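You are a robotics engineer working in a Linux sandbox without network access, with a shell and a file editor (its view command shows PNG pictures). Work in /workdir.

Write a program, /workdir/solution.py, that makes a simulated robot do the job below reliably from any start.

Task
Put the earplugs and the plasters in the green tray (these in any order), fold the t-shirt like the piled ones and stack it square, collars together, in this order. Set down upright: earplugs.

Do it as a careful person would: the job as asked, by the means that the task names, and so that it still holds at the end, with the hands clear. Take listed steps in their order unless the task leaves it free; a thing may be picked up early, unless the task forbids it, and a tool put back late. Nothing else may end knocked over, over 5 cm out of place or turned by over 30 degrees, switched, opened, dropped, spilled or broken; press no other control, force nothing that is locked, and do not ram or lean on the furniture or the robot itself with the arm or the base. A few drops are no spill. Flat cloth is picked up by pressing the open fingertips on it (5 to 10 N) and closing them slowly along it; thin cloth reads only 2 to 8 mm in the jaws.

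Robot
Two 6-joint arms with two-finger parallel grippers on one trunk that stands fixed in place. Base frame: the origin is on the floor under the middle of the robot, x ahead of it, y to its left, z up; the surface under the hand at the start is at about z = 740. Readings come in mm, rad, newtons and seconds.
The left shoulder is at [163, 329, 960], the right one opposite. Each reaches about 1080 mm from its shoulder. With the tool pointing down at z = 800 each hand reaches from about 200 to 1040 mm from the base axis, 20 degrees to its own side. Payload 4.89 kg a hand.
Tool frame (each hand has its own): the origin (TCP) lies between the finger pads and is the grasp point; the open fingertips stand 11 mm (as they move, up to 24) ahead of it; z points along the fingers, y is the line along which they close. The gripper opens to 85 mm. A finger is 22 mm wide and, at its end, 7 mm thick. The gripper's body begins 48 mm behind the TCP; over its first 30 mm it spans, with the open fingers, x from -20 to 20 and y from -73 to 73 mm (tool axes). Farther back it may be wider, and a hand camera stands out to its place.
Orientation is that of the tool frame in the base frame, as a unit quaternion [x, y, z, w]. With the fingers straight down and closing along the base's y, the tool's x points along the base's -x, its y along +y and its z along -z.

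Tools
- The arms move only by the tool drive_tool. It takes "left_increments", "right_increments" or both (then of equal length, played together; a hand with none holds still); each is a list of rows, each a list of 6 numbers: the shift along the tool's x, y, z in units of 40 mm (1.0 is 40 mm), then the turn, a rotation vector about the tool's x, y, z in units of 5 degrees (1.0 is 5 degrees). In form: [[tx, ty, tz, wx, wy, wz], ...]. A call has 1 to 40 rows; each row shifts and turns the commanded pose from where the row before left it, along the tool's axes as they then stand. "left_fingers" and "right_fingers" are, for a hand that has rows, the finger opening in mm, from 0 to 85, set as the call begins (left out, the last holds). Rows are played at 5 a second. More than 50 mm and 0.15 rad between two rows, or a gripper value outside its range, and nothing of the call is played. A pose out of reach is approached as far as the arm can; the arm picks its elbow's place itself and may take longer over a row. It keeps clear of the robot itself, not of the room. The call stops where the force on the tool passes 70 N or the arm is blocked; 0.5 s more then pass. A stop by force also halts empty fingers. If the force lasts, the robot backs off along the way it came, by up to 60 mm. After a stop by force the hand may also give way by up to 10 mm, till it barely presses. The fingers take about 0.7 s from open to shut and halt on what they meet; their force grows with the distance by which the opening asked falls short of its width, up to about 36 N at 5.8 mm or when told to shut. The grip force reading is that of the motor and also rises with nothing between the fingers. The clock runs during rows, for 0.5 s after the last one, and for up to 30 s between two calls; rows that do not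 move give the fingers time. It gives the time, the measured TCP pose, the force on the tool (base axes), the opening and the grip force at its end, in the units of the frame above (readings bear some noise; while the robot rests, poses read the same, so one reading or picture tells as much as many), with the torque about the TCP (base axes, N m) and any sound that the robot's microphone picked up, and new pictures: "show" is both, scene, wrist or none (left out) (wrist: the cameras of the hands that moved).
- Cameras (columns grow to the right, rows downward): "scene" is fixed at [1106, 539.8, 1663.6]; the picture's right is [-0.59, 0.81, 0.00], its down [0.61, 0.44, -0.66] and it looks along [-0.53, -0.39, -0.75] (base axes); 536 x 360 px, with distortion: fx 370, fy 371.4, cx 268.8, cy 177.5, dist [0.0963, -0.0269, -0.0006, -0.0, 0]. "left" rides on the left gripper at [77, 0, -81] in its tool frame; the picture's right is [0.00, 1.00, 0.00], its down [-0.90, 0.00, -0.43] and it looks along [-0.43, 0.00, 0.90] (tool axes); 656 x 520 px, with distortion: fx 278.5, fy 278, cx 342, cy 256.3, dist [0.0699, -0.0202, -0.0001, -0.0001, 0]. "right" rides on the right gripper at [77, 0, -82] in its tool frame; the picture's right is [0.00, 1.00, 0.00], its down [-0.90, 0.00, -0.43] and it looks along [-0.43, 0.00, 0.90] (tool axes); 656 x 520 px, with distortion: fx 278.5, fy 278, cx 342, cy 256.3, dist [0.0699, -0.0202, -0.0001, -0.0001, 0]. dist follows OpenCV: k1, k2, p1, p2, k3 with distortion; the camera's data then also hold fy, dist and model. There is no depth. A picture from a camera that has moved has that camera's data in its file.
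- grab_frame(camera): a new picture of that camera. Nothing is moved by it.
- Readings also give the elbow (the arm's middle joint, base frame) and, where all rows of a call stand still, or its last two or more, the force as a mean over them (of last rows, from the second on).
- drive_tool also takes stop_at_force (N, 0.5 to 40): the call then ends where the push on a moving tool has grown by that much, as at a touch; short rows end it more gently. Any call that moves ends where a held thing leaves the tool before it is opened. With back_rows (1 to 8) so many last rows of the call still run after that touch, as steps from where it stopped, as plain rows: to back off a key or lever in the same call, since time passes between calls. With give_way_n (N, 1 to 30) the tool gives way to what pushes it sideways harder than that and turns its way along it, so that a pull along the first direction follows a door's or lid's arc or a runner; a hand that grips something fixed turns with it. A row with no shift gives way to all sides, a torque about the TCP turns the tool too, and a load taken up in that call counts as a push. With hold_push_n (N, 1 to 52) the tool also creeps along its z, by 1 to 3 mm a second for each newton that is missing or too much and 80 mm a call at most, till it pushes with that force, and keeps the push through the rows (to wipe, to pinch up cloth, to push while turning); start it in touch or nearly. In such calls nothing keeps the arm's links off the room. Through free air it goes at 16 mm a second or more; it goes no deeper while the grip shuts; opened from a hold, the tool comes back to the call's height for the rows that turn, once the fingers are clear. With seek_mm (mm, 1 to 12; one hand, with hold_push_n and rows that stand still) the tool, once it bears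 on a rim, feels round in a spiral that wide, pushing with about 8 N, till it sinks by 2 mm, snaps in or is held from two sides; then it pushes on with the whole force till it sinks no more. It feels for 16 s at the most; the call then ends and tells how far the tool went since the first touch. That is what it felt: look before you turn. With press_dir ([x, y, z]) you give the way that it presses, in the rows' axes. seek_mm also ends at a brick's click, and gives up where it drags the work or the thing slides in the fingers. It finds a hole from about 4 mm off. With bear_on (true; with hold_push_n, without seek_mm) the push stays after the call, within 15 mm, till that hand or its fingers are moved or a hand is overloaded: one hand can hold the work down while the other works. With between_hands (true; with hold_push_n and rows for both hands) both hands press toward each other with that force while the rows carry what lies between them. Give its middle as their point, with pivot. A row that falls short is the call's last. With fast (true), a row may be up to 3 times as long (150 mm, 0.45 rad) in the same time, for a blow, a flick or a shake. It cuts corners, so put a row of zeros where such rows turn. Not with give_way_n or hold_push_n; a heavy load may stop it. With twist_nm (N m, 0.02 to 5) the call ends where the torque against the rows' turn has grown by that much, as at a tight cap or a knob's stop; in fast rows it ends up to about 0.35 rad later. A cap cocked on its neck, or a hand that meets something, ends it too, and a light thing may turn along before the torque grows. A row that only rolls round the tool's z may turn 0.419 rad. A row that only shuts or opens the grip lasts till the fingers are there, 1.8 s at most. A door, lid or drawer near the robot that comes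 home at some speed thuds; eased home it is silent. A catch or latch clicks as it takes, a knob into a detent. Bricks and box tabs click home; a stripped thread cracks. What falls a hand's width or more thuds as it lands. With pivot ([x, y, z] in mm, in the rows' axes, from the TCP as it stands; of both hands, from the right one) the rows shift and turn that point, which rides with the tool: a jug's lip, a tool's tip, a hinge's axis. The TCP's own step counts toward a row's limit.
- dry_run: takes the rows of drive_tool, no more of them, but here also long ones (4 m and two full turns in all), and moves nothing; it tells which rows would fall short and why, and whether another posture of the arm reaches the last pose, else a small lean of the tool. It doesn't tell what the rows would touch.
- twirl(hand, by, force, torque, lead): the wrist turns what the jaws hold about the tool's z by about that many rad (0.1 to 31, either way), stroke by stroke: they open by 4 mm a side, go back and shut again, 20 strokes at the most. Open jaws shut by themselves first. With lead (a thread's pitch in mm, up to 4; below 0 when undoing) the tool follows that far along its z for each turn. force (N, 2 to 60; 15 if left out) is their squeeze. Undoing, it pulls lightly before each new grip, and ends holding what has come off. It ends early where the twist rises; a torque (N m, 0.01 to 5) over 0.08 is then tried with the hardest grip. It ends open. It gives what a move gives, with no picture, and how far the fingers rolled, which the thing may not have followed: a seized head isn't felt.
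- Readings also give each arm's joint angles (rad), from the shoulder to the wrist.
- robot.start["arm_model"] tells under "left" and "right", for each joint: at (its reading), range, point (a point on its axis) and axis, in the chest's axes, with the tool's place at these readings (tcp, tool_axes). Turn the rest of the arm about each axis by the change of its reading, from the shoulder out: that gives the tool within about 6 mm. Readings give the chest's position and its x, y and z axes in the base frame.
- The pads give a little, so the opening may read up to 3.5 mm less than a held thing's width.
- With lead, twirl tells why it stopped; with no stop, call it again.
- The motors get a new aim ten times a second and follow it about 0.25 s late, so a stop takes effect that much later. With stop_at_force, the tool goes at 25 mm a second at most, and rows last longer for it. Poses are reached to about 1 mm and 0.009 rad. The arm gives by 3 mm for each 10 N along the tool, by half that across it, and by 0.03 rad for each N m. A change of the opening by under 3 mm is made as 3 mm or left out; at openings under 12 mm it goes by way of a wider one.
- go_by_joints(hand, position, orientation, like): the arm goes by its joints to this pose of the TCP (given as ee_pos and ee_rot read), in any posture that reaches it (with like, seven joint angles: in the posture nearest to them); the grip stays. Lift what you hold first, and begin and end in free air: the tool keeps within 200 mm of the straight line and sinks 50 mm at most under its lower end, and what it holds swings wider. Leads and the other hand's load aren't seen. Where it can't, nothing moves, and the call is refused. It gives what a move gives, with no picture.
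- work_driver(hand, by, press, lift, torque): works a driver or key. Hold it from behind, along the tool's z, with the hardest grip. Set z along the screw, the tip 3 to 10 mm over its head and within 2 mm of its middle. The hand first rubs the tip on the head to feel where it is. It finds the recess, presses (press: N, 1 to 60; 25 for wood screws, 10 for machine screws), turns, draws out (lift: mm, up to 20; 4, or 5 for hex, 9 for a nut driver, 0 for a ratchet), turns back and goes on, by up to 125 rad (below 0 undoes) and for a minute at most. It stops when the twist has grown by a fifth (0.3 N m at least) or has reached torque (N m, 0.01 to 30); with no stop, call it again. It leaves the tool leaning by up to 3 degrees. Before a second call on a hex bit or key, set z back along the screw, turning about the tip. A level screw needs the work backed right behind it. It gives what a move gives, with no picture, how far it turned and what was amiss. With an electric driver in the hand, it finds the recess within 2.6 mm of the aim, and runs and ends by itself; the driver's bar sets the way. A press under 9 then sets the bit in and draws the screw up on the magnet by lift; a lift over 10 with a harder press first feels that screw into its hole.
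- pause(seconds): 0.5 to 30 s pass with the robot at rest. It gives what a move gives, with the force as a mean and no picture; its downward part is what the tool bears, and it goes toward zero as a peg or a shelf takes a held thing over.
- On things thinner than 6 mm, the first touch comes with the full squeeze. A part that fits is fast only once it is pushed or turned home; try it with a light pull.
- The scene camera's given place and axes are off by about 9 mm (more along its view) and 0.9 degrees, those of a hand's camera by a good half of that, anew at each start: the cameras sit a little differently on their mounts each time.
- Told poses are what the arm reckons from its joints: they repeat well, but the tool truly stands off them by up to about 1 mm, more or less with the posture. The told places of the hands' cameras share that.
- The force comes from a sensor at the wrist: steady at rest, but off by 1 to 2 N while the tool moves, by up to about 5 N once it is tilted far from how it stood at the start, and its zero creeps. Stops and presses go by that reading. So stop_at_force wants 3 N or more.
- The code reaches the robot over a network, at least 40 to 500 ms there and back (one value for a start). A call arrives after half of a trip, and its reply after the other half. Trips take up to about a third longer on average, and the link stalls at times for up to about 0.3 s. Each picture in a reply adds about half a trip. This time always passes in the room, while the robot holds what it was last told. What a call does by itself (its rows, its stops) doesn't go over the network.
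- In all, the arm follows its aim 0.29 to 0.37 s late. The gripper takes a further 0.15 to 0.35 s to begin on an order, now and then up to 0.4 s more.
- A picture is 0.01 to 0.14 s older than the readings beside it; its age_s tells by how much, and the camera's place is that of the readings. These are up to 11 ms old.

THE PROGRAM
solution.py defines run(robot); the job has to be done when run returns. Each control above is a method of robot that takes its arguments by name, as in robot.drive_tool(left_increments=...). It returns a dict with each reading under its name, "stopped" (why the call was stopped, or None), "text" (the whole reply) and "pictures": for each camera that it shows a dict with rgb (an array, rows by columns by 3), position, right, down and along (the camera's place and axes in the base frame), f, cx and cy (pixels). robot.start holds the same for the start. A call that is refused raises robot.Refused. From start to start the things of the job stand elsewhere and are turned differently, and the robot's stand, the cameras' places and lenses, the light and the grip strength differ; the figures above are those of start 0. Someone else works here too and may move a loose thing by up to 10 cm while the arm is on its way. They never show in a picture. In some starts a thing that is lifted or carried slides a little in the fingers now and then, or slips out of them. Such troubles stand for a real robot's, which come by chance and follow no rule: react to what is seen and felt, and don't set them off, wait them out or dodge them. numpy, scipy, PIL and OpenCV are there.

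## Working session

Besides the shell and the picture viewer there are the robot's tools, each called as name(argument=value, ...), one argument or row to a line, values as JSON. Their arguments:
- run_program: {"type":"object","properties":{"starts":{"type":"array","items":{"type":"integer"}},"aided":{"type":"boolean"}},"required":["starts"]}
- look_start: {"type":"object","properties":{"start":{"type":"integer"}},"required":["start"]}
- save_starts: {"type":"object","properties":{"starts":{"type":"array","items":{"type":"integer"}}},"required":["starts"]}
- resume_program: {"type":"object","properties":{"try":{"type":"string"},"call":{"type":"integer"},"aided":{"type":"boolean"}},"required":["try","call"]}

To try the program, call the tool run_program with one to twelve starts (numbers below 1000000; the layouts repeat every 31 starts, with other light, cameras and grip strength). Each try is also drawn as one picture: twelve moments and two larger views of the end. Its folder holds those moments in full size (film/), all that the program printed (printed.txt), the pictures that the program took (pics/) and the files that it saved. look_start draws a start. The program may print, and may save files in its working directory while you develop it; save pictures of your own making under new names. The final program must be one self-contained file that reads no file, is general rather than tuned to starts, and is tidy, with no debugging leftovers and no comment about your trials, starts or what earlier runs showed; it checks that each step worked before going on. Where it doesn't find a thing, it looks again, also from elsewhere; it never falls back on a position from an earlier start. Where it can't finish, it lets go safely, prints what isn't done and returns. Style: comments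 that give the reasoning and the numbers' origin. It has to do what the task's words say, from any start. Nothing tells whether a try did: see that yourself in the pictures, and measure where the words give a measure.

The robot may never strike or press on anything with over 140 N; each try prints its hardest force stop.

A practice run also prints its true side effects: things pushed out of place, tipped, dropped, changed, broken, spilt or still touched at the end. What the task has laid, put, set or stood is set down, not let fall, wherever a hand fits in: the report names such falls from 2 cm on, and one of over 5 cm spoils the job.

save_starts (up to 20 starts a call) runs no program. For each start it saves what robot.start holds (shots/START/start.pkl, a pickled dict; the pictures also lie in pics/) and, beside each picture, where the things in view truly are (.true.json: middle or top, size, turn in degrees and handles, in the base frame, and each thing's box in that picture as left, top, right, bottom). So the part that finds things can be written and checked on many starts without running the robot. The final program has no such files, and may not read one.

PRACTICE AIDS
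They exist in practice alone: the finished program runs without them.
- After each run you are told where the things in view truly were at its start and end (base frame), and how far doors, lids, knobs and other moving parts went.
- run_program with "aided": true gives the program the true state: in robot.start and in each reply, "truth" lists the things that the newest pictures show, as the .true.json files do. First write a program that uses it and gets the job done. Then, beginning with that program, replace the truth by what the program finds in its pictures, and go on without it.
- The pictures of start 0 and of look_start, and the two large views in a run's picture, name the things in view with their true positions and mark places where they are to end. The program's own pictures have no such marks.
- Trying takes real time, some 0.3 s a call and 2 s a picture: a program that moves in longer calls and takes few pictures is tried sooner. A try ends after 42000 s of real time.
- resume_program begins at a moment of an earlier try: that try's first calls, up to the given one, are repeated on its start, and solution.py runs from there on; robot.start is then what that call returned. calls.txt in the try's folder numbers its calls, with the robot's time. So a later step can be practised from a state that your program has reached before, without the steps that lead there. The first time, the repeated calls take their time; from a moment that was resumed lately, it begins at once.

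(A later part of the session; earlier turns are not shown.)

```bash
cd /workdir; head -c 29000 dev/do.py
```

```text
# ------------------------------------------------------------------ moving

# Beside the work and high enough to be out of the other hand's pictures.
PARKED = {hand: (at([480, 560 * side], 330), down()) for hand, side in SIDE.items()}
# Other ways to look at a place: how much farther off, the yaw, and the aim's offset.
VANTAGES = [(0, 0, (0, 0)), (70, 0, (40, 0)), (70, 35, (-40, 60)), (70, -35, (-40, -60))]
# Aims whose pictures overlap and cover all of the table that is in reach.
SWEEP = [np.array([x, y], float) for x in (600, 880) for y in (0, 300, 600, -300, -600)]


class Rig:
    """Both arms and their cameras. A pose is (tip, turn): the shut fingertips' place and the orientation.
    A station is a dict of poses by hand."""

    def __init__(self, robot):
        self.robot, self.reading = robot, robot.start
        self.mounts = {hand: np.zeros(6) for hand in SIDE}
        self.taken_from = {}               # the station at which the hands gripped what they now hold

    def pose(self, hand):
        turn = Rot.from_quat(self.reading[hand + "_ee_rot"])
        return np.array(self.reading[hand + "_ee_pos"]) + turn.apply(TIP * UP), turn

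    def width(self, hand):
        return self.reading[hand + "_grip_width"]

    def view(self, hand):
        return View(self.robot.grab_frame(camera=hand)["pictures"][hand], hand, self.mounts[hand])

    def _drive(self, rows, fingers, options):
        call = {hand + "_increments": rows[hand] for hand in rows}
        if fingers is not None:
            call.update({hand + "_fingers": float(fingers) for hand in rows})
        try:
            self.reading = self.robot.drive_tool(**call, **options)
        except self.robot.Refused as refusal:
            raise Trouble(f"a move was refused: {refusal}") from None

    def _rows(self, stations, step):
        """One call's rows (40 at most, each under 0.15 rad) along straight lines from where the hands are
        through the stations, and the stations that are left."""
        here = {hand: self.pose(hand) for hand in stations[0]}
        rows = {hand: [] for hand in here}
        for index, station in enumerate(stations):
            spins = {hand: (here[hand][1].inv() * station[hand][1]).as_rotvec() for hand in here}
            count = int(max(1, *(np.ceil(max(np.linalg.norm(station[hand][0] - here[hand][0]) / step,
                                             np.linalg.norm(spins[hand]) / 0.14)) for hand in here)))
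            if index and len(rows[next(iter(here))]) + count > 40:
                return rows, stations[index:]
            for hand, (start, turn) in here.items():
                spin = Rot.from_rotvec(spins[hand] / count)
                for _ in range(min(count, 40)):
                    shift = turn.inv().apply((station[hand][0] - start) / count) + TIP * UP - spin.apply(TIP * UP)
                    rows[hand].append([*map(float, shift / 40), *map(float, spin.as_rotvec(degrees=True) / 5)])
                    turn = turn * spin
            if count > 40:
                return rows, stations
            here = dict(station)
        return rows, []

    def move(self, *stations, step=45, fingers=None):
        """Take the hands through stations; `step` is the mm for each row of 0.2 s."""
        left_to_go = list(stations)
        for _ in range(len(stations) + 2):
            rows, left_to_go = self._rows(left_to_go, step)
            self._drive(rows, fingers, {})
            if self.reading["stopped"]:
                raise Trouble(self.reading["stopped"])
            if not left_to_go:
                break
        for hand, (tip, _) in stations[-1].items():
            if np.linalg.norm(self.pose(hand)[0] - tip) > 20:
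                raise Trouble(f"the {hand} hand stopped short of {np.round(tip)}")

    def stay(self, hands, fingers=None, **options):
        """Stand still while the fingers move or the tool presses."""
        self._drive({hand: [[0.0] * 6] * 2 for hand in hands}, fingers, options)

    def feel(self, station, force):
        """Go slowly toward a station; True where the call ended on the way."""
        self._drive(self._rows([station], 4)[0], None, {"stop_at_force": force})
        return bool(self.reading["stopped"])

    def wipe(self, stations, force):
        """Go slowly through stations while pressing along the fingers."""
        self._drive(self._rows(stations, 14)[0], None, {"hold_push_n": force})

    def rise(self, hands=tuple(SIDE), fingers=None):
        """Draw the hands that are low back along their fingers, to well over the tubs and the stack."""
        low = {hand: (tip - turn.apply((TABLE + 150 - tip[2]) * UP), turn)
               for hand in hands for tip, turn in [self.pose(hand)] if tip[2] < TABLE + 105}
        if low:
            self.move(low, fingers=fingers)

    def pinch(self, station, opening, press, full):
        """Pinch up flat cloth: press the open fingertips on it and shut them along it. Jaws that read less than
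        `full` have missed the lower layers, and try again with more force."""
        def above(height):                 # a tipped finger touches with its corner, 11 off its middle
            return {hand: (tip + UP * (height + 11 * abs(turn.apply([1, 0, 0])[2])), turn)
                    for hand, (tip, turn) in station.items()}

        self.move(above(60), above(30), above(5), fingers=opening)
        self.stay(station, hold_push_n=press)
        self.taken_from = above(10)
        self.stay(station, fingers=0, hold_push_n=press)
        for more in (3, 6):
            thin = [hand for hand in station if self.width(hand) < full]
            if thin:
                self.stay(thin, fingers=opening, hold_push_n=4)
                self.stay(thin, fingers=0, hold_push_n=press + more)
        self.check_cloth()

    def check_cloth(self):
        for hand in SIDE:
            if not 1.2 < self.width(hand) < 25:                # cloth reads 2 to 8, empty jaws 0
                raise Trouble(f"there is no cloth in the {hand} hand")

    def lay(self, stations):
        """Lay the hanging cloth down, slowly so that it doesn't swing, and release it. Should it leave a hand
        on the way, the other ends the move; a look tells later how it lies."""
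        try:
            self.move(*stations, step=26)
        except Trouble as trouble:
            print(f"While laying the shirt down: {trouble}")
            self.move(stations[-1], step=26)
        self.release(35)                   # no wider, or the fingers would shove the fold

    def release(self, opening):
        self.stay(self.taken_from, fingers=opening)
        self.taken_from = {}

    def let_go(self):
        """Set what is still held down where it was taken, open and draw back."""
        if any(self.width(hand) > 1.2 for hand in self.taken_from):
            def above(height):
                return {hand: (tip + height * UP, turn) for hand, (tip, turn) in self.taken_from.items()}

            self.move({hand: (self.pose(hand)[0] + 20 * UP, self.pose(hand)[1]) for hand in self.taken_from},
                      above(50), above(20), step=30)
            self.feel(above(0), 5)
        if self.taken_from:
            self.release(max(self.width(hand) for hand in self.taken_from) + 25)
        self.rise()

    def look(self, hand, aim, distance, yaw=0, busy=None):
        """A view of `aim` from as nearly above as the arm allows, or None if it is out of reach."""
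        target = at(aim - 45 * unit(yaw), 0)                   # the fingers hide the picture's lower part
        toward = bearing(target[:2] - ARM_FOOT[hand])
        for lean in range(0, 50, 3):
            turn = tipped(lean, toward) * down(yaw)
            tip = target - turn.apply(distance * UP)
            if in_reach(hand, tip, turn):
                free = [other for other in SIDE if other != busy]
                self.rise(free)
                self.move({**{other: PARKED[other] for other in free}, hand: (tip, turn)}, fingers=85)
                return self.view(hand)
        return None

    def look_for(self, what, finder, near, hands, distance, busy=None, sweep=True):
        """Let `finder` search a view of `near`; failing that, views from elsewhere and then of the whole table."""
        looks = [] if near is None else [(hand, near + aside, distance + farther, yaw)
                                         for farther, yaw, aside in VANTAGES for hand in hands]
        if sweep:
            looks += [(nearer_hand(aim), aim, max(distance, 400), 0) for aim in SWEEP if nearer_hand(aim) != busy]
        for look in looks:
            view = self.look(*look, busy=busy)
            found = view and finder(view)
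            if found is not None:
                return found
        raise Trouble(f"{what} can't be seen")


# ------------------------------------------------------------------ the job

# Three stations with the hands turned three ways: a mount's error then shifts the views against each other.
SURVEY = [{"left": (at([640, 280], 440), tipped(12, 10) * down(100)),
           "right": (at([660, -460], 370), down(100))},
          {"left": (at([660, 200], 530), tipped(12, 0) * down()),
           "right": (at([640, -520], 530), tipped(12, 0) * down())},
          {"left": (at([600, 330], 390), down(-100)),
           "right": (at([620, -470], 440), tipped(12, -10) * down(-100))}]

# A hanging strip's side folds open a little, which widens the folded shirt by about a tenth at its collar end.
STRIP_WIDTH = 261
STRIP_LENGTH = 688                         # the shirt, from the collar's peaks to the hem
LANE = 83                                  # the strip's heading: across the table, so that each arm has an end
# The hands' path for the side folds: how far out to the right of the lane, height, roll, slant, slack. Going out
# at 45 degrees lays the right sleeve and side down without dragging them. At the turn, the cloth still in the air
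# is the strip's width; the way back lays it over them, and the left side hangs and lands in between. The slant
# allows for the sleeve, which lands sooner than the hem; the slack lets the last fold lie flat.
LAY_SIDES = [(5, 542, 35, -7.2, 0), (321, 226, 45, -7.2, 0), (241, 216, 40, -5.8, 0), (152, 162, 30, -2.9, 0),
             (68, 78, 20, -1, 7), (15, 18, 15, 0, 20)]
# The hands' path for the half fold: how far ahead of the pile's fold edge, height, roll. The hanging shirt is
# brought over the pile's collar end, set on it, and laid back at 45 degrees.
LAY_HALF = [(305, 440, 15), (348, 418, 15), (345, 365, 15), (130, 175, 15), (12, 58, 10)]
# Gripped this far inside the strip's edges, the folded-in sides (105 wide) hang from their own middles and so
# don't swing out.
INSET = 55
OPENING, PRESS = 50, 11
TWIST = {"left": 8, "right": 10}           # both grips turn a little inward, to the same end
AIM = (4, -4, -1)
SETTLE = 1.5
SLIDE_FINGERS = 76


class Job:
    def __init__(self, robot):
        self.rig = Rig(robot)
        self.tray, self.tubs, self.cloth = None, {}, None
        self.shirt_near = self.pile_near = None
        self.pile = self.home = None       # the pile's frame now, and where it belongs
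        self.stacked = False
        self.to_do = ["the earplugs and the plasters are not both in the tray", "the t-shirt is not folded and stacked"]

    def survey(self):
        """Look over the table, calibrate the cameras by it and note where things are."""
        views = []
        for station in SURVEY:
            self.rig.move(station, fingers=85)
            views += [self.rig.view(hand) for hand in station]
        calibrate(views, self.rig.mounts)

        def first(finder):
            return next((found for found in map(finder, views) if found is not None), None)

        self.tubs = {name: first(lambda view: find_tub(view, *TUBS[name])) for name in TUBS}
        self.cloth = cloth_map(views[2], TABLE + 4) | cloth_map(views[3], TABLE + 4)
        _, _, stats, middles = cv2.connectedComponentsWithStats(cv2.morphologyEx(self.cloth, cv2.MORPH_OPEN, np.ones((5, 5))))
        areas = stats[1:, cv2.CC_STAT_AREA] * CELL ** 2
        large = [cells_to_xy(middles[1 + i])[0] for i in np.argsort(-areas) if areas[i] > 0.3 * PILE_SIZE.prod()]
        self.shirt_near, self.pile_near = (large + [None, None])[:2]           # the open shirt is the larger
        self.tray = first(find_tray) or self.rig.look_for("the tray", find_tray, None, SIDE, 400)

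    # The tubs

    def slot(self, name):
        """Each tub has a half of the tray, the earplugs the left one."""
        return self.tray.base([34 if name == "earplugs" else -34, 0])

    def astray(self):
        return [name for name in TUBS
                if self.tubs[name] is None or np.linalg.norm(self.tubs[name] - self.slot(name)) > 15]

    def look_at_tray(self):
        def tray_and_tubs(view):
            tray = find_tray(view)
            return tray and (tray, {name: find_tub(view, *TUBS[name]) for name in TUBS})

        self.tray, tubs = self.rig.look_for("the tray", tray_and_tubs, self.tray.place, [nearer_hand(self.tray.place)], 260)
        return tubs

    def fill_tray(self):
        """Carry tubs until a look shows both in their places; one may slip, or be moved before it is gripped."""
        for _ in range(6):
            try:
                for name in self.astray():
                    self.carry(name)
            except Trouble as trouble:
                print(f"Looking again, as {trouble}")
                self.rig.let_go()
            for name, seen in self.look_at_tray().items():
                self.tubs[name] = self.search_tub(name) if seen is None else seen
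            if not self.astray():
                return
        raise Trouble("the tubs don't stay in their places")

    def search_tub(self, name):
        near = self.tubs[name]
        return self.rig.look_for(f"the tub of {name}", lambda view: find_tub(view, *TUBS[name]), near,
                                 [] if near is None else [nearer_hand(near)], 350)

    def grip_yaw(self, name):
        """Of the yaws round -90, the one that keeps the open fingers farthest from cloth, tray rim and other tub."""
        taken = self.cloth.copy()
        cv2.polylines(taken, [np.round(xy_to_cells(self.tray.rectangle(TRAY_SIZE))).astype(np.int32)], True, 1, 3)
        for other, middle in self.tubs.items():
            if other != name and middle is not None:
                cv2.circle(taken, np.round(xy_to_cells([middle])[0]).astype(int), int(TUBS[other][1] / 2 / CELL), 1, -1)
        room = cv2.distanceTransform(1 - taken, cv2.DIST_L2, 3) * CELL

        def clearance(yaw):                # the fingers come down 42 from the tub's middle; 35 of room is ample
            fingers = [self.tubs[name] + side * 42 * unit(yaw + 90) for side in (1, -1)]
            cols, rows = np.round(xy_to_cells(fingers)).astype(int).T
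            return min(room[rows.clip(0, len(MAP_X) - 1), cols.clip(0, len(MAP_Y) - 1)].min(), 35)

        return max(range(-135, -44, 15), key=lambda yaw: clearance(yaw) - 0.05 * abs(yaw + 90))

    def carry(self, name):
        """Take a tub by its upper half and stand it in the tray."""
        rig = self.rig
        _, diameter, height = TUBS[name]
        if self.tubs[name] is None:
            self.tubs[name] = self.search_tub(name)
        hand = nearer_hand(self.tubs[name])
        other = "left" if hand == "right" else "right"
        grip = height - 27

        def hold(yaw):                     # the right hand has to lean to reach across to the tray
            return tipped(22 if hand == "right" else 0, yaw + 180) * down(yaw)

        for _ in range(3):                 # till a close look from the last aim shows the tub under the fingers
            aim, turn = self.tubs[name], hold(self.grip_yaw(name))
            rig.rise()
            rig.move({other: PARKED[other], hand: (at(aim, grip) - turn.apply(130 * UP), turn)},
                     {other: PARKED[other], hand: (at(aim, grip) - turn.apply(80 * UP), turn)}, fingers=85)
            seen = find_tub(rig.view(hand), *TUBS[name])
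            middle = self.tubs[name] = self.search_tub(name) if seen is None else seen
            if seen is not None and np.linalg.norm(middle - aim) < 12:
                break
        else:
            raise Trouble(f"the tub of {name} is not where it was seen")
        rig.move({hand: (at(middle, grip) - turn.apply(50 * UP), turn)}, fingers=diameter + 22)
        if rig.feel({hand: (at(middle, grip), turn)}, 6):
            raise Trouble(f"the fingers met something on their way round the {name}")
        rig.taken_from = {hand: rig.pose(hand)}
        rig.stay([hand], fingers=0)
        if abs(rig.width(hand) - diameter) > 6:
            raise Trouble(f"the jaws read {rig.width(hand)} mm where the {name} should be")

        # The tray is loose too, so the free hand sees it anew, from beside the hand that holds the tub.
        beside = self.tray.place + [30, 130 if other == "left" else -290]
        self.tray = rig.look_for("the tray", find_tray, beside, [other], 480, busy=hand)
        slot, placing = self.slot(name), hold(self.tray.heading - 180)
        # Low, so that a slip would be a short fall: over the rim, and for the long way over the shirt's pleats.
        clear = grip + TRAY_RIM + (15 if hand == "left" else 28)
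        try:
            rig.move({hand: (at(middle, clear), turn)}, {hand: (at(slot, clear), placing)},
                     {hand: (at(slot, grip + 20), placing)}, step=35)
        finally:
            self.tubs[name] = rig.pose(hand)[0][:2]
        if not rig.feel({hand: (at(slot, grip - 6), placing)}, 4):
            rig.feel({hand: (at(slot, grip - 16), placing)}, 4)                # it sits higher in the fingers
        rig.release(diameter + 16)
        rig.rise()

    # The shirt

    def pile_area(self):
        """What to leave out of a view so that the pile is not taken for a part of the shirt."""
        return self.pile and self.pile.rectangle(PILE_SIZE + 30)

    def fold_shirt(self):
        """Each attempt begins by hanging the shirt up by its left fold line, which also smooths a rumpled strip."""
        for attempts_left in (2, 1, 0):
            try:
                self.fold_sides()
                self.pile = self.rig.look_for("the pile", find_pile, self.pile.place if self.pile else self.pile_near,
                                              ["right"], 460)
                self.home = self.home or self.pile
                strip = self.rig.look_for("the shirt", lambda view: find_strip(view, self.pile_area()),
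                                          self.shirt_near, ["left", "right"], 560)
                faults = np.abs([*(strip.widths - STRIP_WIDTH), strip.length - STRIP_LENGTH, strip.mark[1]])
                if faults.max() > 22 and attempts_left:
                    raise Trouble(f"the side folds are {faults.max():.0f} mm off")
                self.fold_onto_pile(strip)
                return
            except Trouble as trouble:
                if not attempts_left:
                    raise
                print(f"Folding anew, as {trouble}")
                self.rig.let_go()

    def find_left_fold(self, view):
        """The left fold line's ends at shoulder and hem, just inside the cloth, and the way to the collar."""
        shirt = find_shirt(view, self.pile_area())
        if shirt:
            outline, hem, neck = shirt
            return (inside_edge(outline, neck, STRIP_WIDTH / 2, 11), inside_edge(outline, hem, -STRIP_WIDTH / 2, 11),
                    neck.heading)
        strip = find_strip(view, self.pile_area())
        if strip and strip.widths.max() < STRIP_WIDTH + 90:    # folded before; the shoulder is 45 behind the peaks
            ends = [strip.frame.base([along, strip.edges(along)[1] - 14]) for along in (-58, 22 - strip.length)]
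            return *ends, strip.frame.heading
        return None

    def choose_lane(self):
        """The line for the left fold. It passes the tray with a hand's room, and lies as far to the left as the
        right hand can follow at the half fold, to leave the pile room within the left arm's reach."""
        past_tray = Frame(self.tray.place + [TRAY_SIZE[1] / 2 + 35, 0], LANE)
        for y in range(170, 70, -10):
            lane = past_tray.moved((y - past_tray.place[1]) / unit(LANE)[1])
            if in_reach("right", at(lane.base([-14, 6 - STRIP_WIDTH]), 60), tipped(32, LANE - 90) * down(LANE + 90)):
                break
        return lane

    def fold_sides(self):
        rig = self.rig
        shoulder, seam, heading = rig.look_for("the shirt", self.find_left_fold, self.shirt_near, ["right", "left"], 590)
        # The left hand leans to reach the far shoulder.
        turns = {"left": tipped(28, heading) * down(heading), "right": down(heading)}
        station = {"left": (at(shoulder, 0), turns["left"]), "right": (at(seam, 0), turns["right"])}
        rig.move({hand: (tip + [-40, 0, 150], turn) for hand, (tip, turn) in station.items()})
        rig.pinch(station, opening=45, press=7, full=2.6)      # front and back read 3 to 5

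        def line(middle, height, toward, length, roll):
            """Both hands on a level line; the roll tips their fingers out to its right, for reach."""
            turn = tipped(roll, toward - 90) * yawed(toward - heading)
            return {hand: (at(middle + SIDE[hand] * length / 2 * unit(toward), height), turn * turns[hand])
                    for hand in SIDE}

        # Up and round into the lane, drawing the pleats out as the shirt rises. Early on it keeps to the robot's
        # side of its place, for reach, and to the right, so that the left sleeve clears the tubs.
        lane, start = self.choose_lane(), (shoulder + seam) / 2
        span, toward = np.linalg.norm(shoulder - seam), bearing(shoulder - seam)
        way_up = [(start + [-45, -10], 130, 0.02, 0.2, 0), (start + [-90, -60], 330, 0.3, 0.57, 10),
                  (lane.place + [30, -40], 480, 0.67, 0.8, 25), (lane.place, 567, 1, 1, 35)]
        rig.move(*[line(middle, height, toward + turned * wrap(LANE - toward), span + drawn * (615 - span), roll)
                   for middle, height, turned, drawn, roll in way_up], step=42)
        rig.check_cloth()
        rig.feel(line(lane.place, 567, LANE, 660, 35), 3.5)    # taut, at about 640, the fold line is straight
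        rig.check_cloth()
        taut = np.linalg.norm(rig.pose("left")[0] - rig.pose("right")[0])
        self.shirt_near = lane.base([0, -STRIP_WIDTH / 2])
        rig.lay([line(lane.base([0, -out]), height, LANE + slant, taut - slack, roll)
                 for out, height, roll, slant, slack in LAY_SIDES])

    def fold_onto_pile(self, strip):
        rig = self.rig
        right, left = strip.edges(-PILE_SIZE[0])
        fold = strip.frame.moved(2 - PILE_SIZE[0], (left + right) / 2)
        # A leaning finger slides 2 to the right as it is pressed.
        across = {hand: SIDE[hand] * ((left - right) / 2 - INSET) - 2 for hand in SIDE}
        tips = {hand: at(fold.base([0, across[hand]]), 4) for hand in SIDE}
        # Both hands lean along the fold line, with their cameras on the outer sides. Leaning on later would twist
        # the cloth into a pleat, so the left takes the lean that it needs over the pile now; 38 degrees is what
        # its camera's room over the table allows.
        out = fold.heading - 90
        turns = {"left": tipped(38, out) * down(out),
                 "right": leaning("right", tips["right"] + 60 * UP, tipped(10, out) * down(out + 180), out, 28)}

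        def hold(line, height, roll, twist=1):
            """The station for the fold line at a frame, drawn taut by 3 a side; the roll tips toward the collar."""
            station = {}
            for hand, side in SIDE.items():
                tip = at(line.base([0, across[hand] + 3 * side]), height)
                turn = (tipped(roll, line.heading) * tipped(twist * TWIST[hand], line.heading - 90 * side)
                        * yawed(line.heading - fold.heading) * turns[hand])
                station[hand] = tip, leaning(hand, tip, turn, line.heading - 90, 30)
            return station

        def path(pile):
            edge = pile.moved(*AIM).moved(-PILE_SIZE[0] / 2 + 1)
            return [hold(edge.moved(ahead), height, roll) for ahead, height, roll in LAY_HALF]

        def strain(pile):
            """The most that the left hand has to lean to lay the shirt on a pile there."""
            try:
                return max(lean_of(station["left"][1]) for station in path(pile))
            except Trouble:
                return np.inf

        self.fetch_pile(strip, strain)
        stations = path(self.pile)
        way_up = [hold(Frame(fold.place + [-15, -15], fold.heading), 200, 10, 0),
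                  hold(Frame(fold.place + [-15, -40], fold.heading - 10), 400, 15, 0)]
        # The right wrist takes its half turn in two parts, so as to go the way that its joint allows.
        rig.move({"right": (at([720, -300], 250), down(85))}, {"right": (tips["right"] + [-20, -20, 130], turns["right"])})
        rig.move({"left": (tips["left"] + [-60, 120, 130], turns["left"])})
        rig.pinch({hand: (tips[hand], turns[hand]) for hand in SIDE}, OPENING, PRESS, full=5.5)    # four layers
        rig.move(*way_up, *stations[:2], step=35)
        rig.reading = rig.robot.pause(seconds=SETTLE)          # till it hangs still
        rig.check_cloth()
        self.stacked = True
        rig.lay(stations[2:])

    # The pile

    def fetch_pile(self, strip, strain):
        """Slide the pile up to the strip's hem, turned so that the left arm reaches both of its ends."""
        # Nearer than x = 665 the arms would meet at its fold edge; 140 keeps most of it on the table.
        x = max(665, self.home.place[0] - 140)

        def clear(frame):
            return (np.abs(frame.local(strip.outline)) > PILE_SIZE / 2 + 18).any(1).all()

        choices = [next(filter(clear, (Frame((x, y), heading) for y in range(-400, -1000, -5)))) for heading in (25, 30, 35)]
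        goal = min(choices, key=lambda frame: strain(frame) + 0.1 * abs(frame.heading - self.pile.heading))
        without = strip.frame.moved(-strip.length / 2).rectangle(np.array([strip.length, strip.widths.max()]) + 16)
        for _ in range(4):
            if strain(self.pile) < strain(goal) + 6:
                return
            self.slide_pile(goal)
            self.pile = self.rig.look_for("the pile", lambda view: find_pile(view, without), self.pile.place, ["right"], 460)

    def slide_pile(self, goal):
        """Slide the bare pile, which takes 3 N, with two spread fingertips pressed on its top with 14 N."""
        rig, pile = self.rig, self.pile
        way, offset = glide_force(pile, goal)
        # The press adds friction right under the fingers, so turning takes a longer lever than a push does.
        spot = np.clip(1.7 * offset, -110, 110) * np.array([way[1], -way[0]])

        def station(frame, height):        # spread fingertips are 13 shorter than shut ones
            return {"right": (at(frame.base(spot), height - 13), down(frame.heading))}

        rig.move({"left": PARKED["left"], **station(pile, 150)}, fingers=SLIDE_FINGERS)
        rig.move(station(pile, PILE_HEIGHT + 6))
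        rig.stay(["right"], hold_push_n=14)
        height = rig.pose("right")[0][2] - TABLE + 13
        rig.wipe([station(frame, height) for frame in glide(pile, goal)], 14)
        self.pile = Frame(rig.pose("right")[0][:2], goal.heading).moved(*-spot)
        rig.rise(fingers=85)

    def push_pile(self, goal):
        """Push the pile with two spread fingertips low on its side, leaning in under the shirt on top."""
        rig, pile = self.rig, self.pile
        way, offset = glide_force(pile, goal)
        side = min((90, 180, 270), key=lambda side: unit(side) @ way)          # the collar end is out of reach
        normal, edge = unit(side), unit(side + 90)
        depth, room = np.abs(normal) @ PILE_SIZE / 2, np.abs(edge) @ PILE_SIZE / 2 - 70
        # Where the force's line crosses that side.
        along = np.clip((offset - depth * (edge @ way)) / min(normal @ way, -0.3) * -1, -room, room)

        def station(frame, gap):           # a finger's corner touches 9 ahead of its tip
            inward = frame.heading + side + 180
            turn = tipped(30, inward) * down(inward)
            return {"right": (at(frame.base((depth + 9 + gap) * normal + along * edge), 16) + turn.apply(13 * UP), turn)}

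        tip, turn = station(pile, 50)["right"]
        rig.move({"right": (tip + 135 * UP, turn)}, fingers=85)
        rig.move(station(pile, 40))
        rig.move(station(pile, 0), *[station(frame, 0) for frame in glide(pile, goal)], station(goal, 40), step=14)
        self.pile = goal
        rig.rise()

    def look_at_stack(self):
        return self.rig.look_for("the print on the stack", lambda view: find_stack(view, self.pile), se
```

```bash
cd /workdir; tail -c +29001 dev/do.py
```

```text
lf.pile.place,
                                 ["right"], 440, sweep=False)

    def check_stack(self):
        """Measure the stack against the task's 25 mm for size and edges; the print has to be in the middle."""
        outline, mark = self.look_at_stack()
        local = self.pile.local(outline)
        faults = np.abs([np.ptp(local, axis=0) - PILE_SIZE, np.abs(local).max(0) - PILE_SIZE / 2,
                         self.pile.local(mark.place)])
        if faults.max() > 25:
            raise Trouble(f"the folded shirt is {faults.max():.0f} mm off the pile's size or place")

    def return_pile(self):
        """Push the pile back to where it stood, following it by the print on top."""
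        mark = self.look_at_stack()[1]
        offset = (*mark.local(self.pile.place), self.pile.heading - mark.heading)
        for pushes_left in (4, 3, 2, 1, 0):
            chord, turn = self.pile.local(self.home.place), wrap(self.home.heading - self.pile.heading)
            gap = np.linalg.norm(chord)
            if gap < 20 and abs(turn) < 12 or not pushes_left:
                break
            # A push turns the pile by a radian in 220 at the most. Where the way is too short for the turn, or
            # leads toward the fold edge, a push to the left comes first.
            lacking = 220 * np.radians(abs(turn) - 8) - gap
            if lacking > 0 or abs(wrap(bearing(chord) - turn / 2)) > 135:
                chord = np.array([min(chord[0], 0) / 2, max(lacking / 2, 40)])
            most = np.degrees(np.linalg.norm(chord) / 220)
            self.push_pile(self.pile.moved(*chord, np.clip(turn, -most, most)))
            self.pile = self.look_at_stack()[1].moved(*offset)
        if gap > 45 or abs(turn) > 27:     # the task allows 50 mm and 30 degrees
            raise Trouble(f"the pile stands {gap:.0f} mm and {abs(turn):.0f} degrees off its place")


def run(robot):
    job = Job(robot)

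    def done(failure, *steps):
        try:
            for step in steps:
                step()
            return True
        except Trouble as trouble:
            print(f"Not done: {failure}, as {trouble}.")
            done("the hands could not let go", *([] if steps == (job.rig.let_go,) else [job.rig.let_go]))
            return False

    if done("the tray is not filled and the t-shirt is not folded", job.survey, job.fill_tray):
        done("the t-shirt is not folded and stacked neatly", job.fold_shirt, job.check_stack)
        if job.home:
            done("the pile is not back in its place", job.return_pile)
        done("the tray is not filled", job.check_tray)
    done("the hands are not parked", job.rig.rise, lambda: job.rig.move(PARKED, fingers=85))
```

```bash
cd /workdir; cat dev/mk.sh; cat dev/log.py; cat dev/var.py; cat dev/sum.sh; cat dev/pk2.py; cat dev/viz.py; cat dev/const_019.py; cat dev/fake2.py
```

```text
cd /workdir; cat dev/vis.py dev/act.py dev/const.py dev/log.py dev/var.py > solution.py; python3 -m py_compile solution.py


# ---- development logging
import os, sys, time, pickle, traceback
np.set_printoptions(precision=1, suppress=True, linewidth=220)
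START = int(os.getcwd().split('start')[-1].split('_')[0]) if 'start' in os.getcwd() else -1
_log = open('log.txt', 'w', buffering=1); _t0 = time.time(); _n = [0]
def note(*a): print('>>', *[round(x, 1) if isinstance(x, float) else x for x in a], file=_log)
_drive0, _view0, _run0 = Rig._drive, Rig.view, run
def _drive1(self, rows, fingers, options):
    _drive0(self, rows, fingers, options); r = self.reading; _n[0] += 1
    f = sys._getframe(2)
    while f.f_code.co_name in ('pinch', 'rise'): f = f.f_back
    print(f"#{_n[0]} t{r['time_s']:.0f} r{time.time()-_t0:.0f} {f.f_code.co_name}:{sys._getframe(1).f_code.co_name}", *[f"|{h[0]} {np.round(self.pose(h)[0]).astype(int).tolist()} F{np.round(r[h+'_wrist_force']).astype(int).tolist()} w{r[h+'_grip_width']}".replace(', ', ',') for h in rows], (r['stopped'] or '')[:90], [(k, r[k]) for k in r if k not in self.robot.start and k != 'truth' and 'mean force' not in k and 'joints allow' not in k] or '', file=_log)
def _view1(self, hand):
    r = self.robot.grab_frame(camera=hand); _n[0] += 1
    pickle.dump(dict(r['pictures'][hand], hand=hand, mount=self.mounts[hand].copy(), truth=r.get('truth')), open(f'v{_n[0]:03d}_{hand}.pkl', 'wb'))
    print(f'#{_n[0]} view {hand}', file=_log)
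    return View(r['pictures'][hand], hand, self.mounts[hand])
Rig._drive, Rig.view = _drive1, _view1
def run(robot):
    globals().update(VARIANTS.get(START, {})); note('variant', VARIANTS.get(START))
    try: _run0(robot)
    except Exception: traceback.print_exc(file=_log); print('FAILED', repr(sys.exc_info()[1]))
VARIANTS = {}
VARIANTS = {}
def _run0(robot):
    job = Job(robot); rig = job.rig
    job.survey()
    note('found', job.tray, job.tubs, job.pile and job.pile[0].place, bool(job.shirt))
    for name in TUBS:
        for k in range(4):
            try:
                job.put_in_tray(name)
                h = "left" if name == "earplugs" else "right"
                note('after', name, find_tub(rig.view(h), *TUBS[name]), job.tray)
                break
            except Trouble as t:
                note('TROUBLE', name, t); print('TROUBLE', name, str(t)[:60])
                rig.rise(fingers=85)
                job.tubs[name] = rig.look_for(name, lambda view: find_tub(view, *TUBS[name]), job.tubs[name], ["left" if job.tubs[name][1] > 0 else "right"], 350)
                note('truth', [t for t in robot.grab_frame(camera='scene').get('truth') if t['name'] == name])
for d in runs/$1_*; do echo "== $d $(head -1 $d/log.txt | cut -c12-150)"; sed -n '/>> strip/,$p' $d/log.txt | grep ">> [sp][ta]\|>> pile\|fold_and_stack:[ms].*|l.*|r\|Trouble:\|Error" | sed -E 's/array//g; s/.*fold_and_stack:.*\|l.* (w[0-9.]+) \|r.* (w[0-9.]+).*/\1\2/' | cut -c1-170 | tr '\n' ' '; echo; done
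import sys,glob,os,re; sys.path.insert(0,'dev')
from viz import *
# packet view after the lay-down, turned into the pile's frame, with the pile's outline
def pile_ortho(c,place,heading,z=785,s=1.25,w=300,h=290):
    A,B=np.meshgrid(np.arange(h,-h,-s),np.arange(w,-w,-s),indexing='ij'); t=np.radians(heading)
    P=np.stack([place[0]+A*np.cos(t)-B*np.sin(t),place[1]+A*np.sin(t)+B*np.cos(t),np.full_like(A,z,dtype=float)],-1)
    from scipy.spatial.transform import Rotation as R
    ax=np.array([c['right'],c['down'],c['along']]).T; m=c['mount']; ax2=ax@R.from_rotvec(m[3:]).as_matrix()
    c=dict(c,position=c['position']+ax@m[:3],right=ax2[:,0],down=ax2[:,1],along=ax2[:,2])
    u,v=project(c,P); im=cv2.remap(c['rgb'][:,:,::-1].copy(),u.astype(np.float32),v.astype(np.float32),cv2.INTER_CUBIC)
    for g,col in ((0,(255,255,0)),(25,(0,255,0))):
        cv2.rectangle(im,(int((w-143-g)/s),int((h-186-g)/s)),(int((w+143+g)/s),int((h+186+g)/s)),col,1)
    return im
if __name__=='__main__':
  ims=[]
  for d in sorted(sum((glob.glob('runs/'+a+'*') for a in sys.argv[1:]),[])):
    t=open(d+'/log.txt').read()
    for m in re.finditer(r'#(\d+) view (\w+)\n>> packet',t):
        p=re.findall(r'>> pile \[\s*(\S+)\s+(\S+)\s*\] (\S+)',t[:m.start()])[-1]
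        c=L(f'{d}/v{int(m[1]):03d}_{m[2]}.pkl'); im=pile_ortho(c,[float(p[0]),float(p[1])],float(p[2]),w=240,h=260)
        cv2.putText(im,d.split('start')[-1],(5,25),0,.8,(255,255,255),2); ims.append(im)
  cv2.imwrite('v/a.png',sheet(ims,3))
import pickle,numpy as np,cv2,sys,json,glob,os
def project(c,P):
    d=np.asarray(P,float)-c['position']; z=d@c['along']; zz=np.maximum(z,1e-3)
    x=d@c['right']/zz; y=d@c['down']/zz; k1,k2,p1,p2,k3=c['dist']; r2=x*x+y*y
    g=1+k1*r2+k2*r2*r2+k3*r2**3
    u=c['cx']+c['f']*(x*g+2*p1*x*y+p2*(r2+2*x*x)); v=c['cy']+c['fy']*(y*g+p1*(r2+2*y*y)+2*p2*x*y)
    bad=(z<=0)|(r2>2.8)
    return np.where(bad,-1e4,u),np.where(bad,-1e4,v)
def ortho(c,x0=350,x1=1350,y0=-1000,y1=700,z=742,s=1.,grid=True):
    X,Y=np.meshgrid(np.arange(x1,x0,-s),np.arange(y1,y0,-s),indexing='ij')
    u,v=project(c,np.stack([X,Y,np.full_like(X,z,dtype=float)],-1))
    im=cv2.remap(c['rgb'][:,:,::-1].copy(),u.astype(np.float32),v.astype(np.float32),cv2.INTER_CUBIC)
    if grid:
        o=im.copy()
        for x in range(int(np.ceil(x0/100))*100,int(x1)+1,100):
            r=int((x1-x)/s);cv2.line(o,(0,r),(5000,r),(255,255,0),1);cv2.putText(im,str(x),(0,r-2),0,.45,(0,255,255),1);cv2.putText(o,str(x),(0,r-2),0,.45,(0,255,255),1)
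        for y in range(int(np.ceil(y0/100))*100,int(y1)+1,100):
            r=int((y1-y)/s);cv2.line(o,(r,0),(r,5000),(255,255,0),1);cv2.putText(im,str(y),(r+2,12),0,.45,(0,255,255),1);cv2.putText(o,str(y),(r+2,12),0,.45,(0,255,255),1)
        im=cv2.addWeighted(im,.65,o,.35,0)
    return im
def L(p):
    if p.endswith('.png'):
        c=json.load(open(p[:-4]+'.json'))
        c={k:(np.array(v) if isinstance(v,list) else v) for k,v in c.items()}
        c['rgb']=cv2.imread(p)[:,:,::-1].copy(); return c
    return pickle.load(open(p,'rb'))
def sheet(ims,n):
    h=max(i.shape[0] for i in ims);w=max(i.shape[1] for i in ims)
    ims=[np.pad(i,((0,h-i.shape[0]),(0,w-i.shape[1]),(0,0))) for i in ims]
    while len(ims)%n: ims.append(np.zeros_like(ims[0]))
    return np.vstack([np.hstack(ims[i:i+n]) for i in range(0,len(ims),n)])


UP = np.array([0, 0, 1.0])
TIP = 24.0
SIDE = {"left": 1, "right": -1}
ARM_FOOT = {"left": np.array([60.0, 420.0]), "right": np.array([60.0, -420.0])}
PARKED = {hand: (at([480, 560 * side], 330), down()) for hand, side in SIDE.items()}
VANTAGES = [(0, 0, (0, 0)), (70, 0, (40, 0)), (70, 35, (-40, 60)), (70, -35, (-40, -60))]
SURVEY = [{"left": (at([640, 280], 440), tipped(12, 10) * down(100)), "right": (at([660, -460], 370), down(100))},
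          {"left": (at([660, 200], 530), tipped(12, 0) * down()), "right": (at([640, -520], 530), tipped(12, 0) * down())},
          {"left": (at([600, 330], 390), down(-100)), "right": (at([620, -470], 440), tipped(12, -10) * down(-100))}]
TUBS = {"earplugs": ("yellow", 44, 52), "plasters": ("blue", 48, 44)}
LANE_Y = 80
def _ls(o, sl, k, d): return [(o - 295 + 2.5 * d, 535 - d / 2, 35, sl, 0), (o + d, 240 + d, 45, sl, 0), (o - 80 + d, 230 + d, 40, sl * .8, 0), (160 + d * .6, 170 + d * .6, 30, sl * .4, 0), (72 + d * .25, 82 + d * .25, 20, -1, k / 3), (15, 18, 15, 0, k)]
NARROW = -14
LSWING, FAST = 8, False
RIGHT_LEAN = 32
SHIFT = 2
FOLD_LENGTH = 370
LAY_HALF = [(305, 440, 15, 40), (348, 418, 15, 40), (345, 365, 15, 40), (130, 175, 15, 40), (12, 58, 10, 20)]
INSET, OPENING, PRESS, RELEASE, SWING, PUSHES = 52, 50, 11, 35, 10, 0
TAUT = 3
PILE_SIZE = (372, 286)
RHO = 150
NEAR_OVER = 85
PUSH_LEAN = 30
AIM = (0, 0, 0)
SETTLE, LAY_STEP, DRY = 0, 26, False
ROLLS = None
import numpy as np
exec(open('dev/vis.py').read()+open('dev/act.py').read()+open('dev/const.py').read())
np.set_printoptions(precision=0,suppress=True,linewidth=200)
def note(*a):
    if a[0]=='work': print(*a)
DRY=True
class R:
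    def look_for(s,*a): return s.r
for cx in (707,757,807):
  for cy in (-129,-29,71):
    j=Job.__new__(Job); j.rig=R(); tray=np.array([cx-209,cy+339.])
    j.tray=(tray,90); lane=j.choose_lane()
    st=Frame(lane.base([357,-149]),82.5); t=np.linspace(0,1,200)[:,None]
    P=np.array([[0,136],[0,-136],[-690,-136],[-690,136]]); o=np.vstack([P[i]*(1-t)+P[(i+1)%4]*t for i in range(4)])
    j.rig.r=(st,o,(st.place,0)); j.pile=(Frame((cx-40,cy-550),0),o); j.strip_near=np.zeros(2); j.near_limit=cx-245-NEAR_OVER
    print(cx,cy,st.place,st.base([-370,-127]),end=' '); j.fold_and_stack()
# whole tail with a fake rig
DRY=False
class FR(Rig):
    goal=Frame((0,0),0)
    def __init__(s): s.p={h:PARKED[h] for h in SIDE}; s.robot=s; s.reading={'stopped':None}
    def pose(s,h): return s.p[h]
    def grab_frame(s,**k): pass
    def move(s,*st,**k):
        for x in st:
            for h,(t,r) in x.items():
                ROLLS.clear(); ok=in_reach(h,t,r); s.p[h]=(t,r)
                print(h[0],t,'lean',round(np.degrees(np.arccos(min(1,-r.apply([0,0,1])[2])))),ROLLS if ok else 'OUT',end=' | ')
            print()
    def rise(s,*a,**k): pass
    def wipe(s,st,f): s.move(*st)
    def stay(s,*a,**k): pass
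    def width(s,h): return 5
    def look_for(s,what,f,near,*a):
        return {'strip':s.r,'pile':(s.goal,None),'packet':Frame(near,s.goal.heading if near[1]>-600 else 0)}[what]
ROLLS=[]
cx,cy=807,-129
j=Job.__new__(Job); j.rig=FR(); tray=np.array([cx-209,cy+339.])
j.tray=(tray,90); lane=j.choose_lane()
st=Frame(lane.base([357,-149]),82.5)
j.rig.r=(st,o,(st.place,0)); j.pile=(Frame((801,-655),-3),o); j.strip_near=np.zeros(2); j.near_limit=cx-245-NEAR_OVER
d=Job.draw_pile
def dp(s,p,g): s.rig.goal=g; d(s,p,g)
Job.draw_pile=dp
note=print
j.fold_and_stack(); j.put_stack_back()
```

```bash
cd /workdir; grep -n "def " dev/act_019.py; awk '/def fold_onto_pile|def half_fold|def stack/,0' dev/act_019.py | head -300
```

```text
9:def at(xy, height):
14:def tipped(degrees, toward):
19:def yawed(degrees):
23:def down(yaw=0.0):
28:def in_reach(hand, tip, turn):
41:def leaning(hand, tip, turn, toward, most):
47:def glide(start, goal):
56:def glide_line(start, goal):
67:    def __init__(self, robot):
71:    def pose(self, hand):
75:    def width(self, hand):
78:    def view(self, hand):
81:    def _drive(self, rows, fingers, options):
87:    def stay(self, hands, fingers=None, **options):
91:    def _rows(self, stations, step):
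112:    def move(self, *stations, step=45, fingers=None):
126:    def wipe(self, stations, force):
130:    def feel(self, station, force):
135:    def shifted(self, hands, by):
138:    def rise(self, hands=("left", "right"), height=150, fingers=None):
145:    def pinch(self, poses, opening=45, press=7, least=1.2):
147:        def above(height):         # a tipped finger touches with its lower corner, 11 mm off its middle
161:    def check_cloth(self, hands):
166:    def look_for(self, what, finder, near, hands, distance, busy=None):
186:    def __init__(self, robot):
189:    def survey(self):
197:        def first(finder):
206:    def grip_yaw(self, middle, yaw):
210:        def clearance(turn):
216:    def put_in_tray(self, name):
225:        def hold(yaw):
255:    def choose_lane(self):
263:    def fold_sides(self):
273:        def line(middle, height, heading, length, roll):
292:    def half_fold_path(self, packet, across, turns):
298:    def fold_station(self, fold, height, roll, across, turns, most=40):
306:    def fold_and_stack(self):
322:        def strain(packet):
361:    def draw_pile(self, pile, goal):
367:        def pose(frame, height):
378:    def push_stack(self, stack, goal):
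390:        def pose(frame, gap, height):
400:    def find_mark(self, view, near):
407:    def put_stack_back(self):
429:def run(robot):
    def half_fold_path(self, packet, across, turns):
        """Stations that lay the hanging strip down as a packet; a turn is None where a hand can't reach."""
        turns = {"right": tipped(SWING, 90) * turns["right"], "left": tipped(LSWING, -90) * turns["left"]}
        return [self.fold_station(Frame(packet.base([out - FOLD_LENGTH / 2, 0]), packet.heading), height, roll, across, turns, most)
                for out, height, roll, most in LAY_HALF]

    def fold_station(self, fold, height, roll, across, turns, most=40):
        station = {}
        for hand in SIDE:
            tip = at(fold.base([0, across[hand] + SIDE[hand] * TAUT]), height)
            turn = tipped(roll, fold.heading) * yawed(fold.heading) * turns[hand]
            station[hand] = tip, leaning(hand, tip, turn, fold.heading - 90, most)
        return station

    def fold_and_stack(self):
        rig = self.rig
        pile, pile_outline = self.pile
        strip, outline, mark = rig.look_for("strip", lambda view: find_strip(view, grown(pile_outline, 20)),
                                            self.strip_near, ["left", "right"], 560)
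        right, left = edges_at(outline, -FOLD_LENGTH)
        note('strip', strip.place, strip.heading, 'len', np.ptp(outline[:, 0]), 'edges', [np.round(edges_at(outline, s)) for s in (-70, -200, -360, -500, -640)], 'mark', strip.local(mark[0]), mark[1] - strip.heading)
        fold = Frame(strip.base([-FOLD_LENGTH, (left + right) / 2]), strip.heading)
        across = {hand: SIDE[hand] * ((left - right) / 2 - INSET) - SHIFT for hand in SIDE}
        out = strip.heading - 90
        tips = {hand: at(fold.base([0, across[hand]]), 4) for hand in SIDE}
        turns = {"right": leaning("right", tips["right"] + UP * 60, tipped(10, out) * down(out + 180), out, 28)}
        turns["left"] = tipped(38, out) * down(out)
        own = {hand: yawed(-strip.heading) * turns[hand] for hand in SIDE}
        edge = strip.base(outline[::4])

        def strain(packet):
            """Degrees of lean that laying the packet there takes, on top of those of the pinch."""
            path = self.half_fold_path(packet, across, own)
            if any(turn is None for station in path for _, turn in station.values()):
                return np.inf
            return max(np.degrees(np.arccos(min(1, -turn.apply([0, 0, 1])[2]))) for station in path for _, turn in station.values())

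        half = np.array(PILE_SIZE) / 2
        choices = []
        for heading in (25, 30, 35):
            x = max(self.near_limit + half[0], 665)
            y = next(y for y in range(-400, -800, -5) if (np.abs(Frame((x, y), heading).local(edge)) > half + 18).any(1).all())
            choices.append(Frame((x, y), heading))
        place = min(choices, key=lambda place: strain(place) + 0.1 * abs(place.heading - pile.heading))
        note('work', place.place, place.heading, [strain(c) for c in choices])
        if DRY: return
        self.home = pile
        for _ in range(3):
            self.draw_pile(pile, place)
            pile = rig.look_for("pile", lambda view: find_pile(view, grown(strip.base(outline), 15)), self.drawn, ["right"], 460)[0]
            note('pile', pile.place, pile.heading, 'error', place.local(pile.place), wrap(pile.heading - place.heading), strain(pile))
            if strain(pile) < strain(place) + 9:
                break
        rig.move({"right": (at([720, -300], 250), down(85))},
                 {"right": (tips["right"] + [-20, -20, 130], turns["right"])})
        rig.move({"left": (tips["left"] + [-60, 120, 130], turns["left"])})
        rig.pinch({hand: (tips[hand], turns[hand]) for hand in SIDE}, OPENING, PRESS, 5.5)
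        stations = self.half_fold_path(Frame(pile.base(AIM[:2]), pile.heading + AIM[2]), across, own)
        note('leans', [[round(np.degrees(np.arccos(-turn.apply([0, 0, 1])[2]))) for turn in (*[st[hand][1] for st in stations], turns[hand])] for hand in SIDE])
        rig.move(self.fold_station(Frame(fold.place + [-15, -15], fold.heading), 200, 10, across, own),
                 self.fold_station(Frame(fold.place + [-15, -40], fold.heading - 10), 400, 15, across, own), *stations[:5 if FAST else 2], step=48 if FAST else 35)
        rig.check_cloth(SIDE)
        if not FAST:
            rig.robot.grab_frame(camera="scene")
            rig.move(*stations[2:], step=LAY_STEP)
        rig.check_cloth(SIDE)
        rig.stay(SIDE, fingers=RELEASE)
        self.stack = pile

    def draw_pile(self, pile, goal):
        """Slide the bare pile with two fingertips pressed on its top."""
        rig = self.rig
        way, bend = glide_line(pile, goal)
        spot = np.clip(bend * 1.7, -110, 110) * np.array([way[1], -way[0]])

        def pose(frame, height):
            return {"right": (at(frame.base(spot), height - 13), down(frame.heading))}

        rig.move({"left": PARKED["left"], **pose(pile, 150)}, fingers=72)
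        rig.move(pose(pile, PILE_HEIGHT + 6))
        rig.stay(["right"], hold_push_n=14)
        height = rig.pose("right")[0][2] - TABLE + 13
        rig.wipe([pose(frame, height) for frame in glide(pile, goal)], 14)
        self.drawn = rig.pose("right")[0][:2] - Frame((0, 0), goal.heading).base(spot)
        rig.rise(fingers=85)

    def push_stack(self, stack, goal):
        """Push the stack along with two fingertips low on its side, under the shirt on top."""
        rig = self.rig
        way, bend = glide_line(stack, goal)
        side = round(bearing(-way) / 90) * 90
        normal = unit(side)
        depth = np.abs(normal) @ PILE_SIZE / 2
        edge = unit(side + 90)
        along = (bend - depth * (normal[0] * way[1] - normal[1] * way[0])) / (edge[0] * way[1] - edge[1] * way[0])
        along = np.clip(along, *(np.abs(edge) @ PILE_SIZE / 2 - 70) * np.array([-1, 1]))
        note('push', side, along, stack.local(goal.place), goal.heading - stack.heading)

        def pose(frame, gap, height):
            inward = frame.heading + side + 180
            turn = tipped(PUSH_LEAN, inward) * down(inward)
            return {"right": (at(frame.base((depth + 9 + gap) * normal + along * edge), height) + turn.apply([0, 0, 13]), turn)}

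        rig.move(pose(stack, 50, 150), fingers=85)
        rig.move(pose(stack, 40, 16))
        rig.move(pose(stack, 0, 16), *[pose(frame, 0, 16) for frame in glide(stack, goal)], pose(goal, 40, 16), step=14)
        rig.rise()

    def find_mark(self, view, near):
        for middle, line in prints(view, TABLE + PILE_HEIGHT + 14):
            mark = Frame(middle, near.heading + (line - near.heading) % 180 - 90)
            if np.linalg.norm(mark.place - near.place) < 90 and abs(mark.heading - near.heading) < 30:
                return mark
        return None

    def put_stack_back(self):
        rig = self.rig
        stack, home = self.stack, self.home
        rig.look_for("packet", lambda view: 1, stack.place, ["right"], 440)
        note('packet')
        if not PUSHES:
            rig.look_for("packet", lambda view: 1, stack.place + [-120, 220], ["right"], 200)
            return
        mark = rig.look_for("packet", lambda view: self.find_mark(view, stack), stack.place, ["right"], 440)
        offset = Frame(mark.local(stack.place), stack.heading - mark.heading)
        note('print', stack.local(mark.place), mark.heading - stack.heading)
        for _ in range(PUSHES):
            gap = np.linalg.norm(stack.place - home.place)
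            if gap < 15:
                return
            most = np.degrees(gap / 220)
            self.push_stack(stack, Frame(home.place, stack.heading + np.clip(home.heading - stack.heading, -most, most)))
            mark = rig.look_for("packet", lambda view: self.find_mark(view, home), home.place, ["right"], 440)
            stack = Frame(mark.base(offset.place), mark.heading + offset.heading)
            note('stack', home.local(stack.place), stack.heading - home.heading)


def run(robot):
    job = Job(robot)
    job.survey()
    job.pile = job.rig.look_for("pile", find_pile, job.pile[0].place if job.pile else job.tray[0] + [170, -885], ["right"], 460)
    note('pile', job.pile[0].place, job.pile[0].heading, 'tray', job.tray, job.tubs)
    for name in TUBS:
        job.put_in_tray(name)
    job.fold_sides()
    job.fold_and_stack()
    job.put_stack_back()
```

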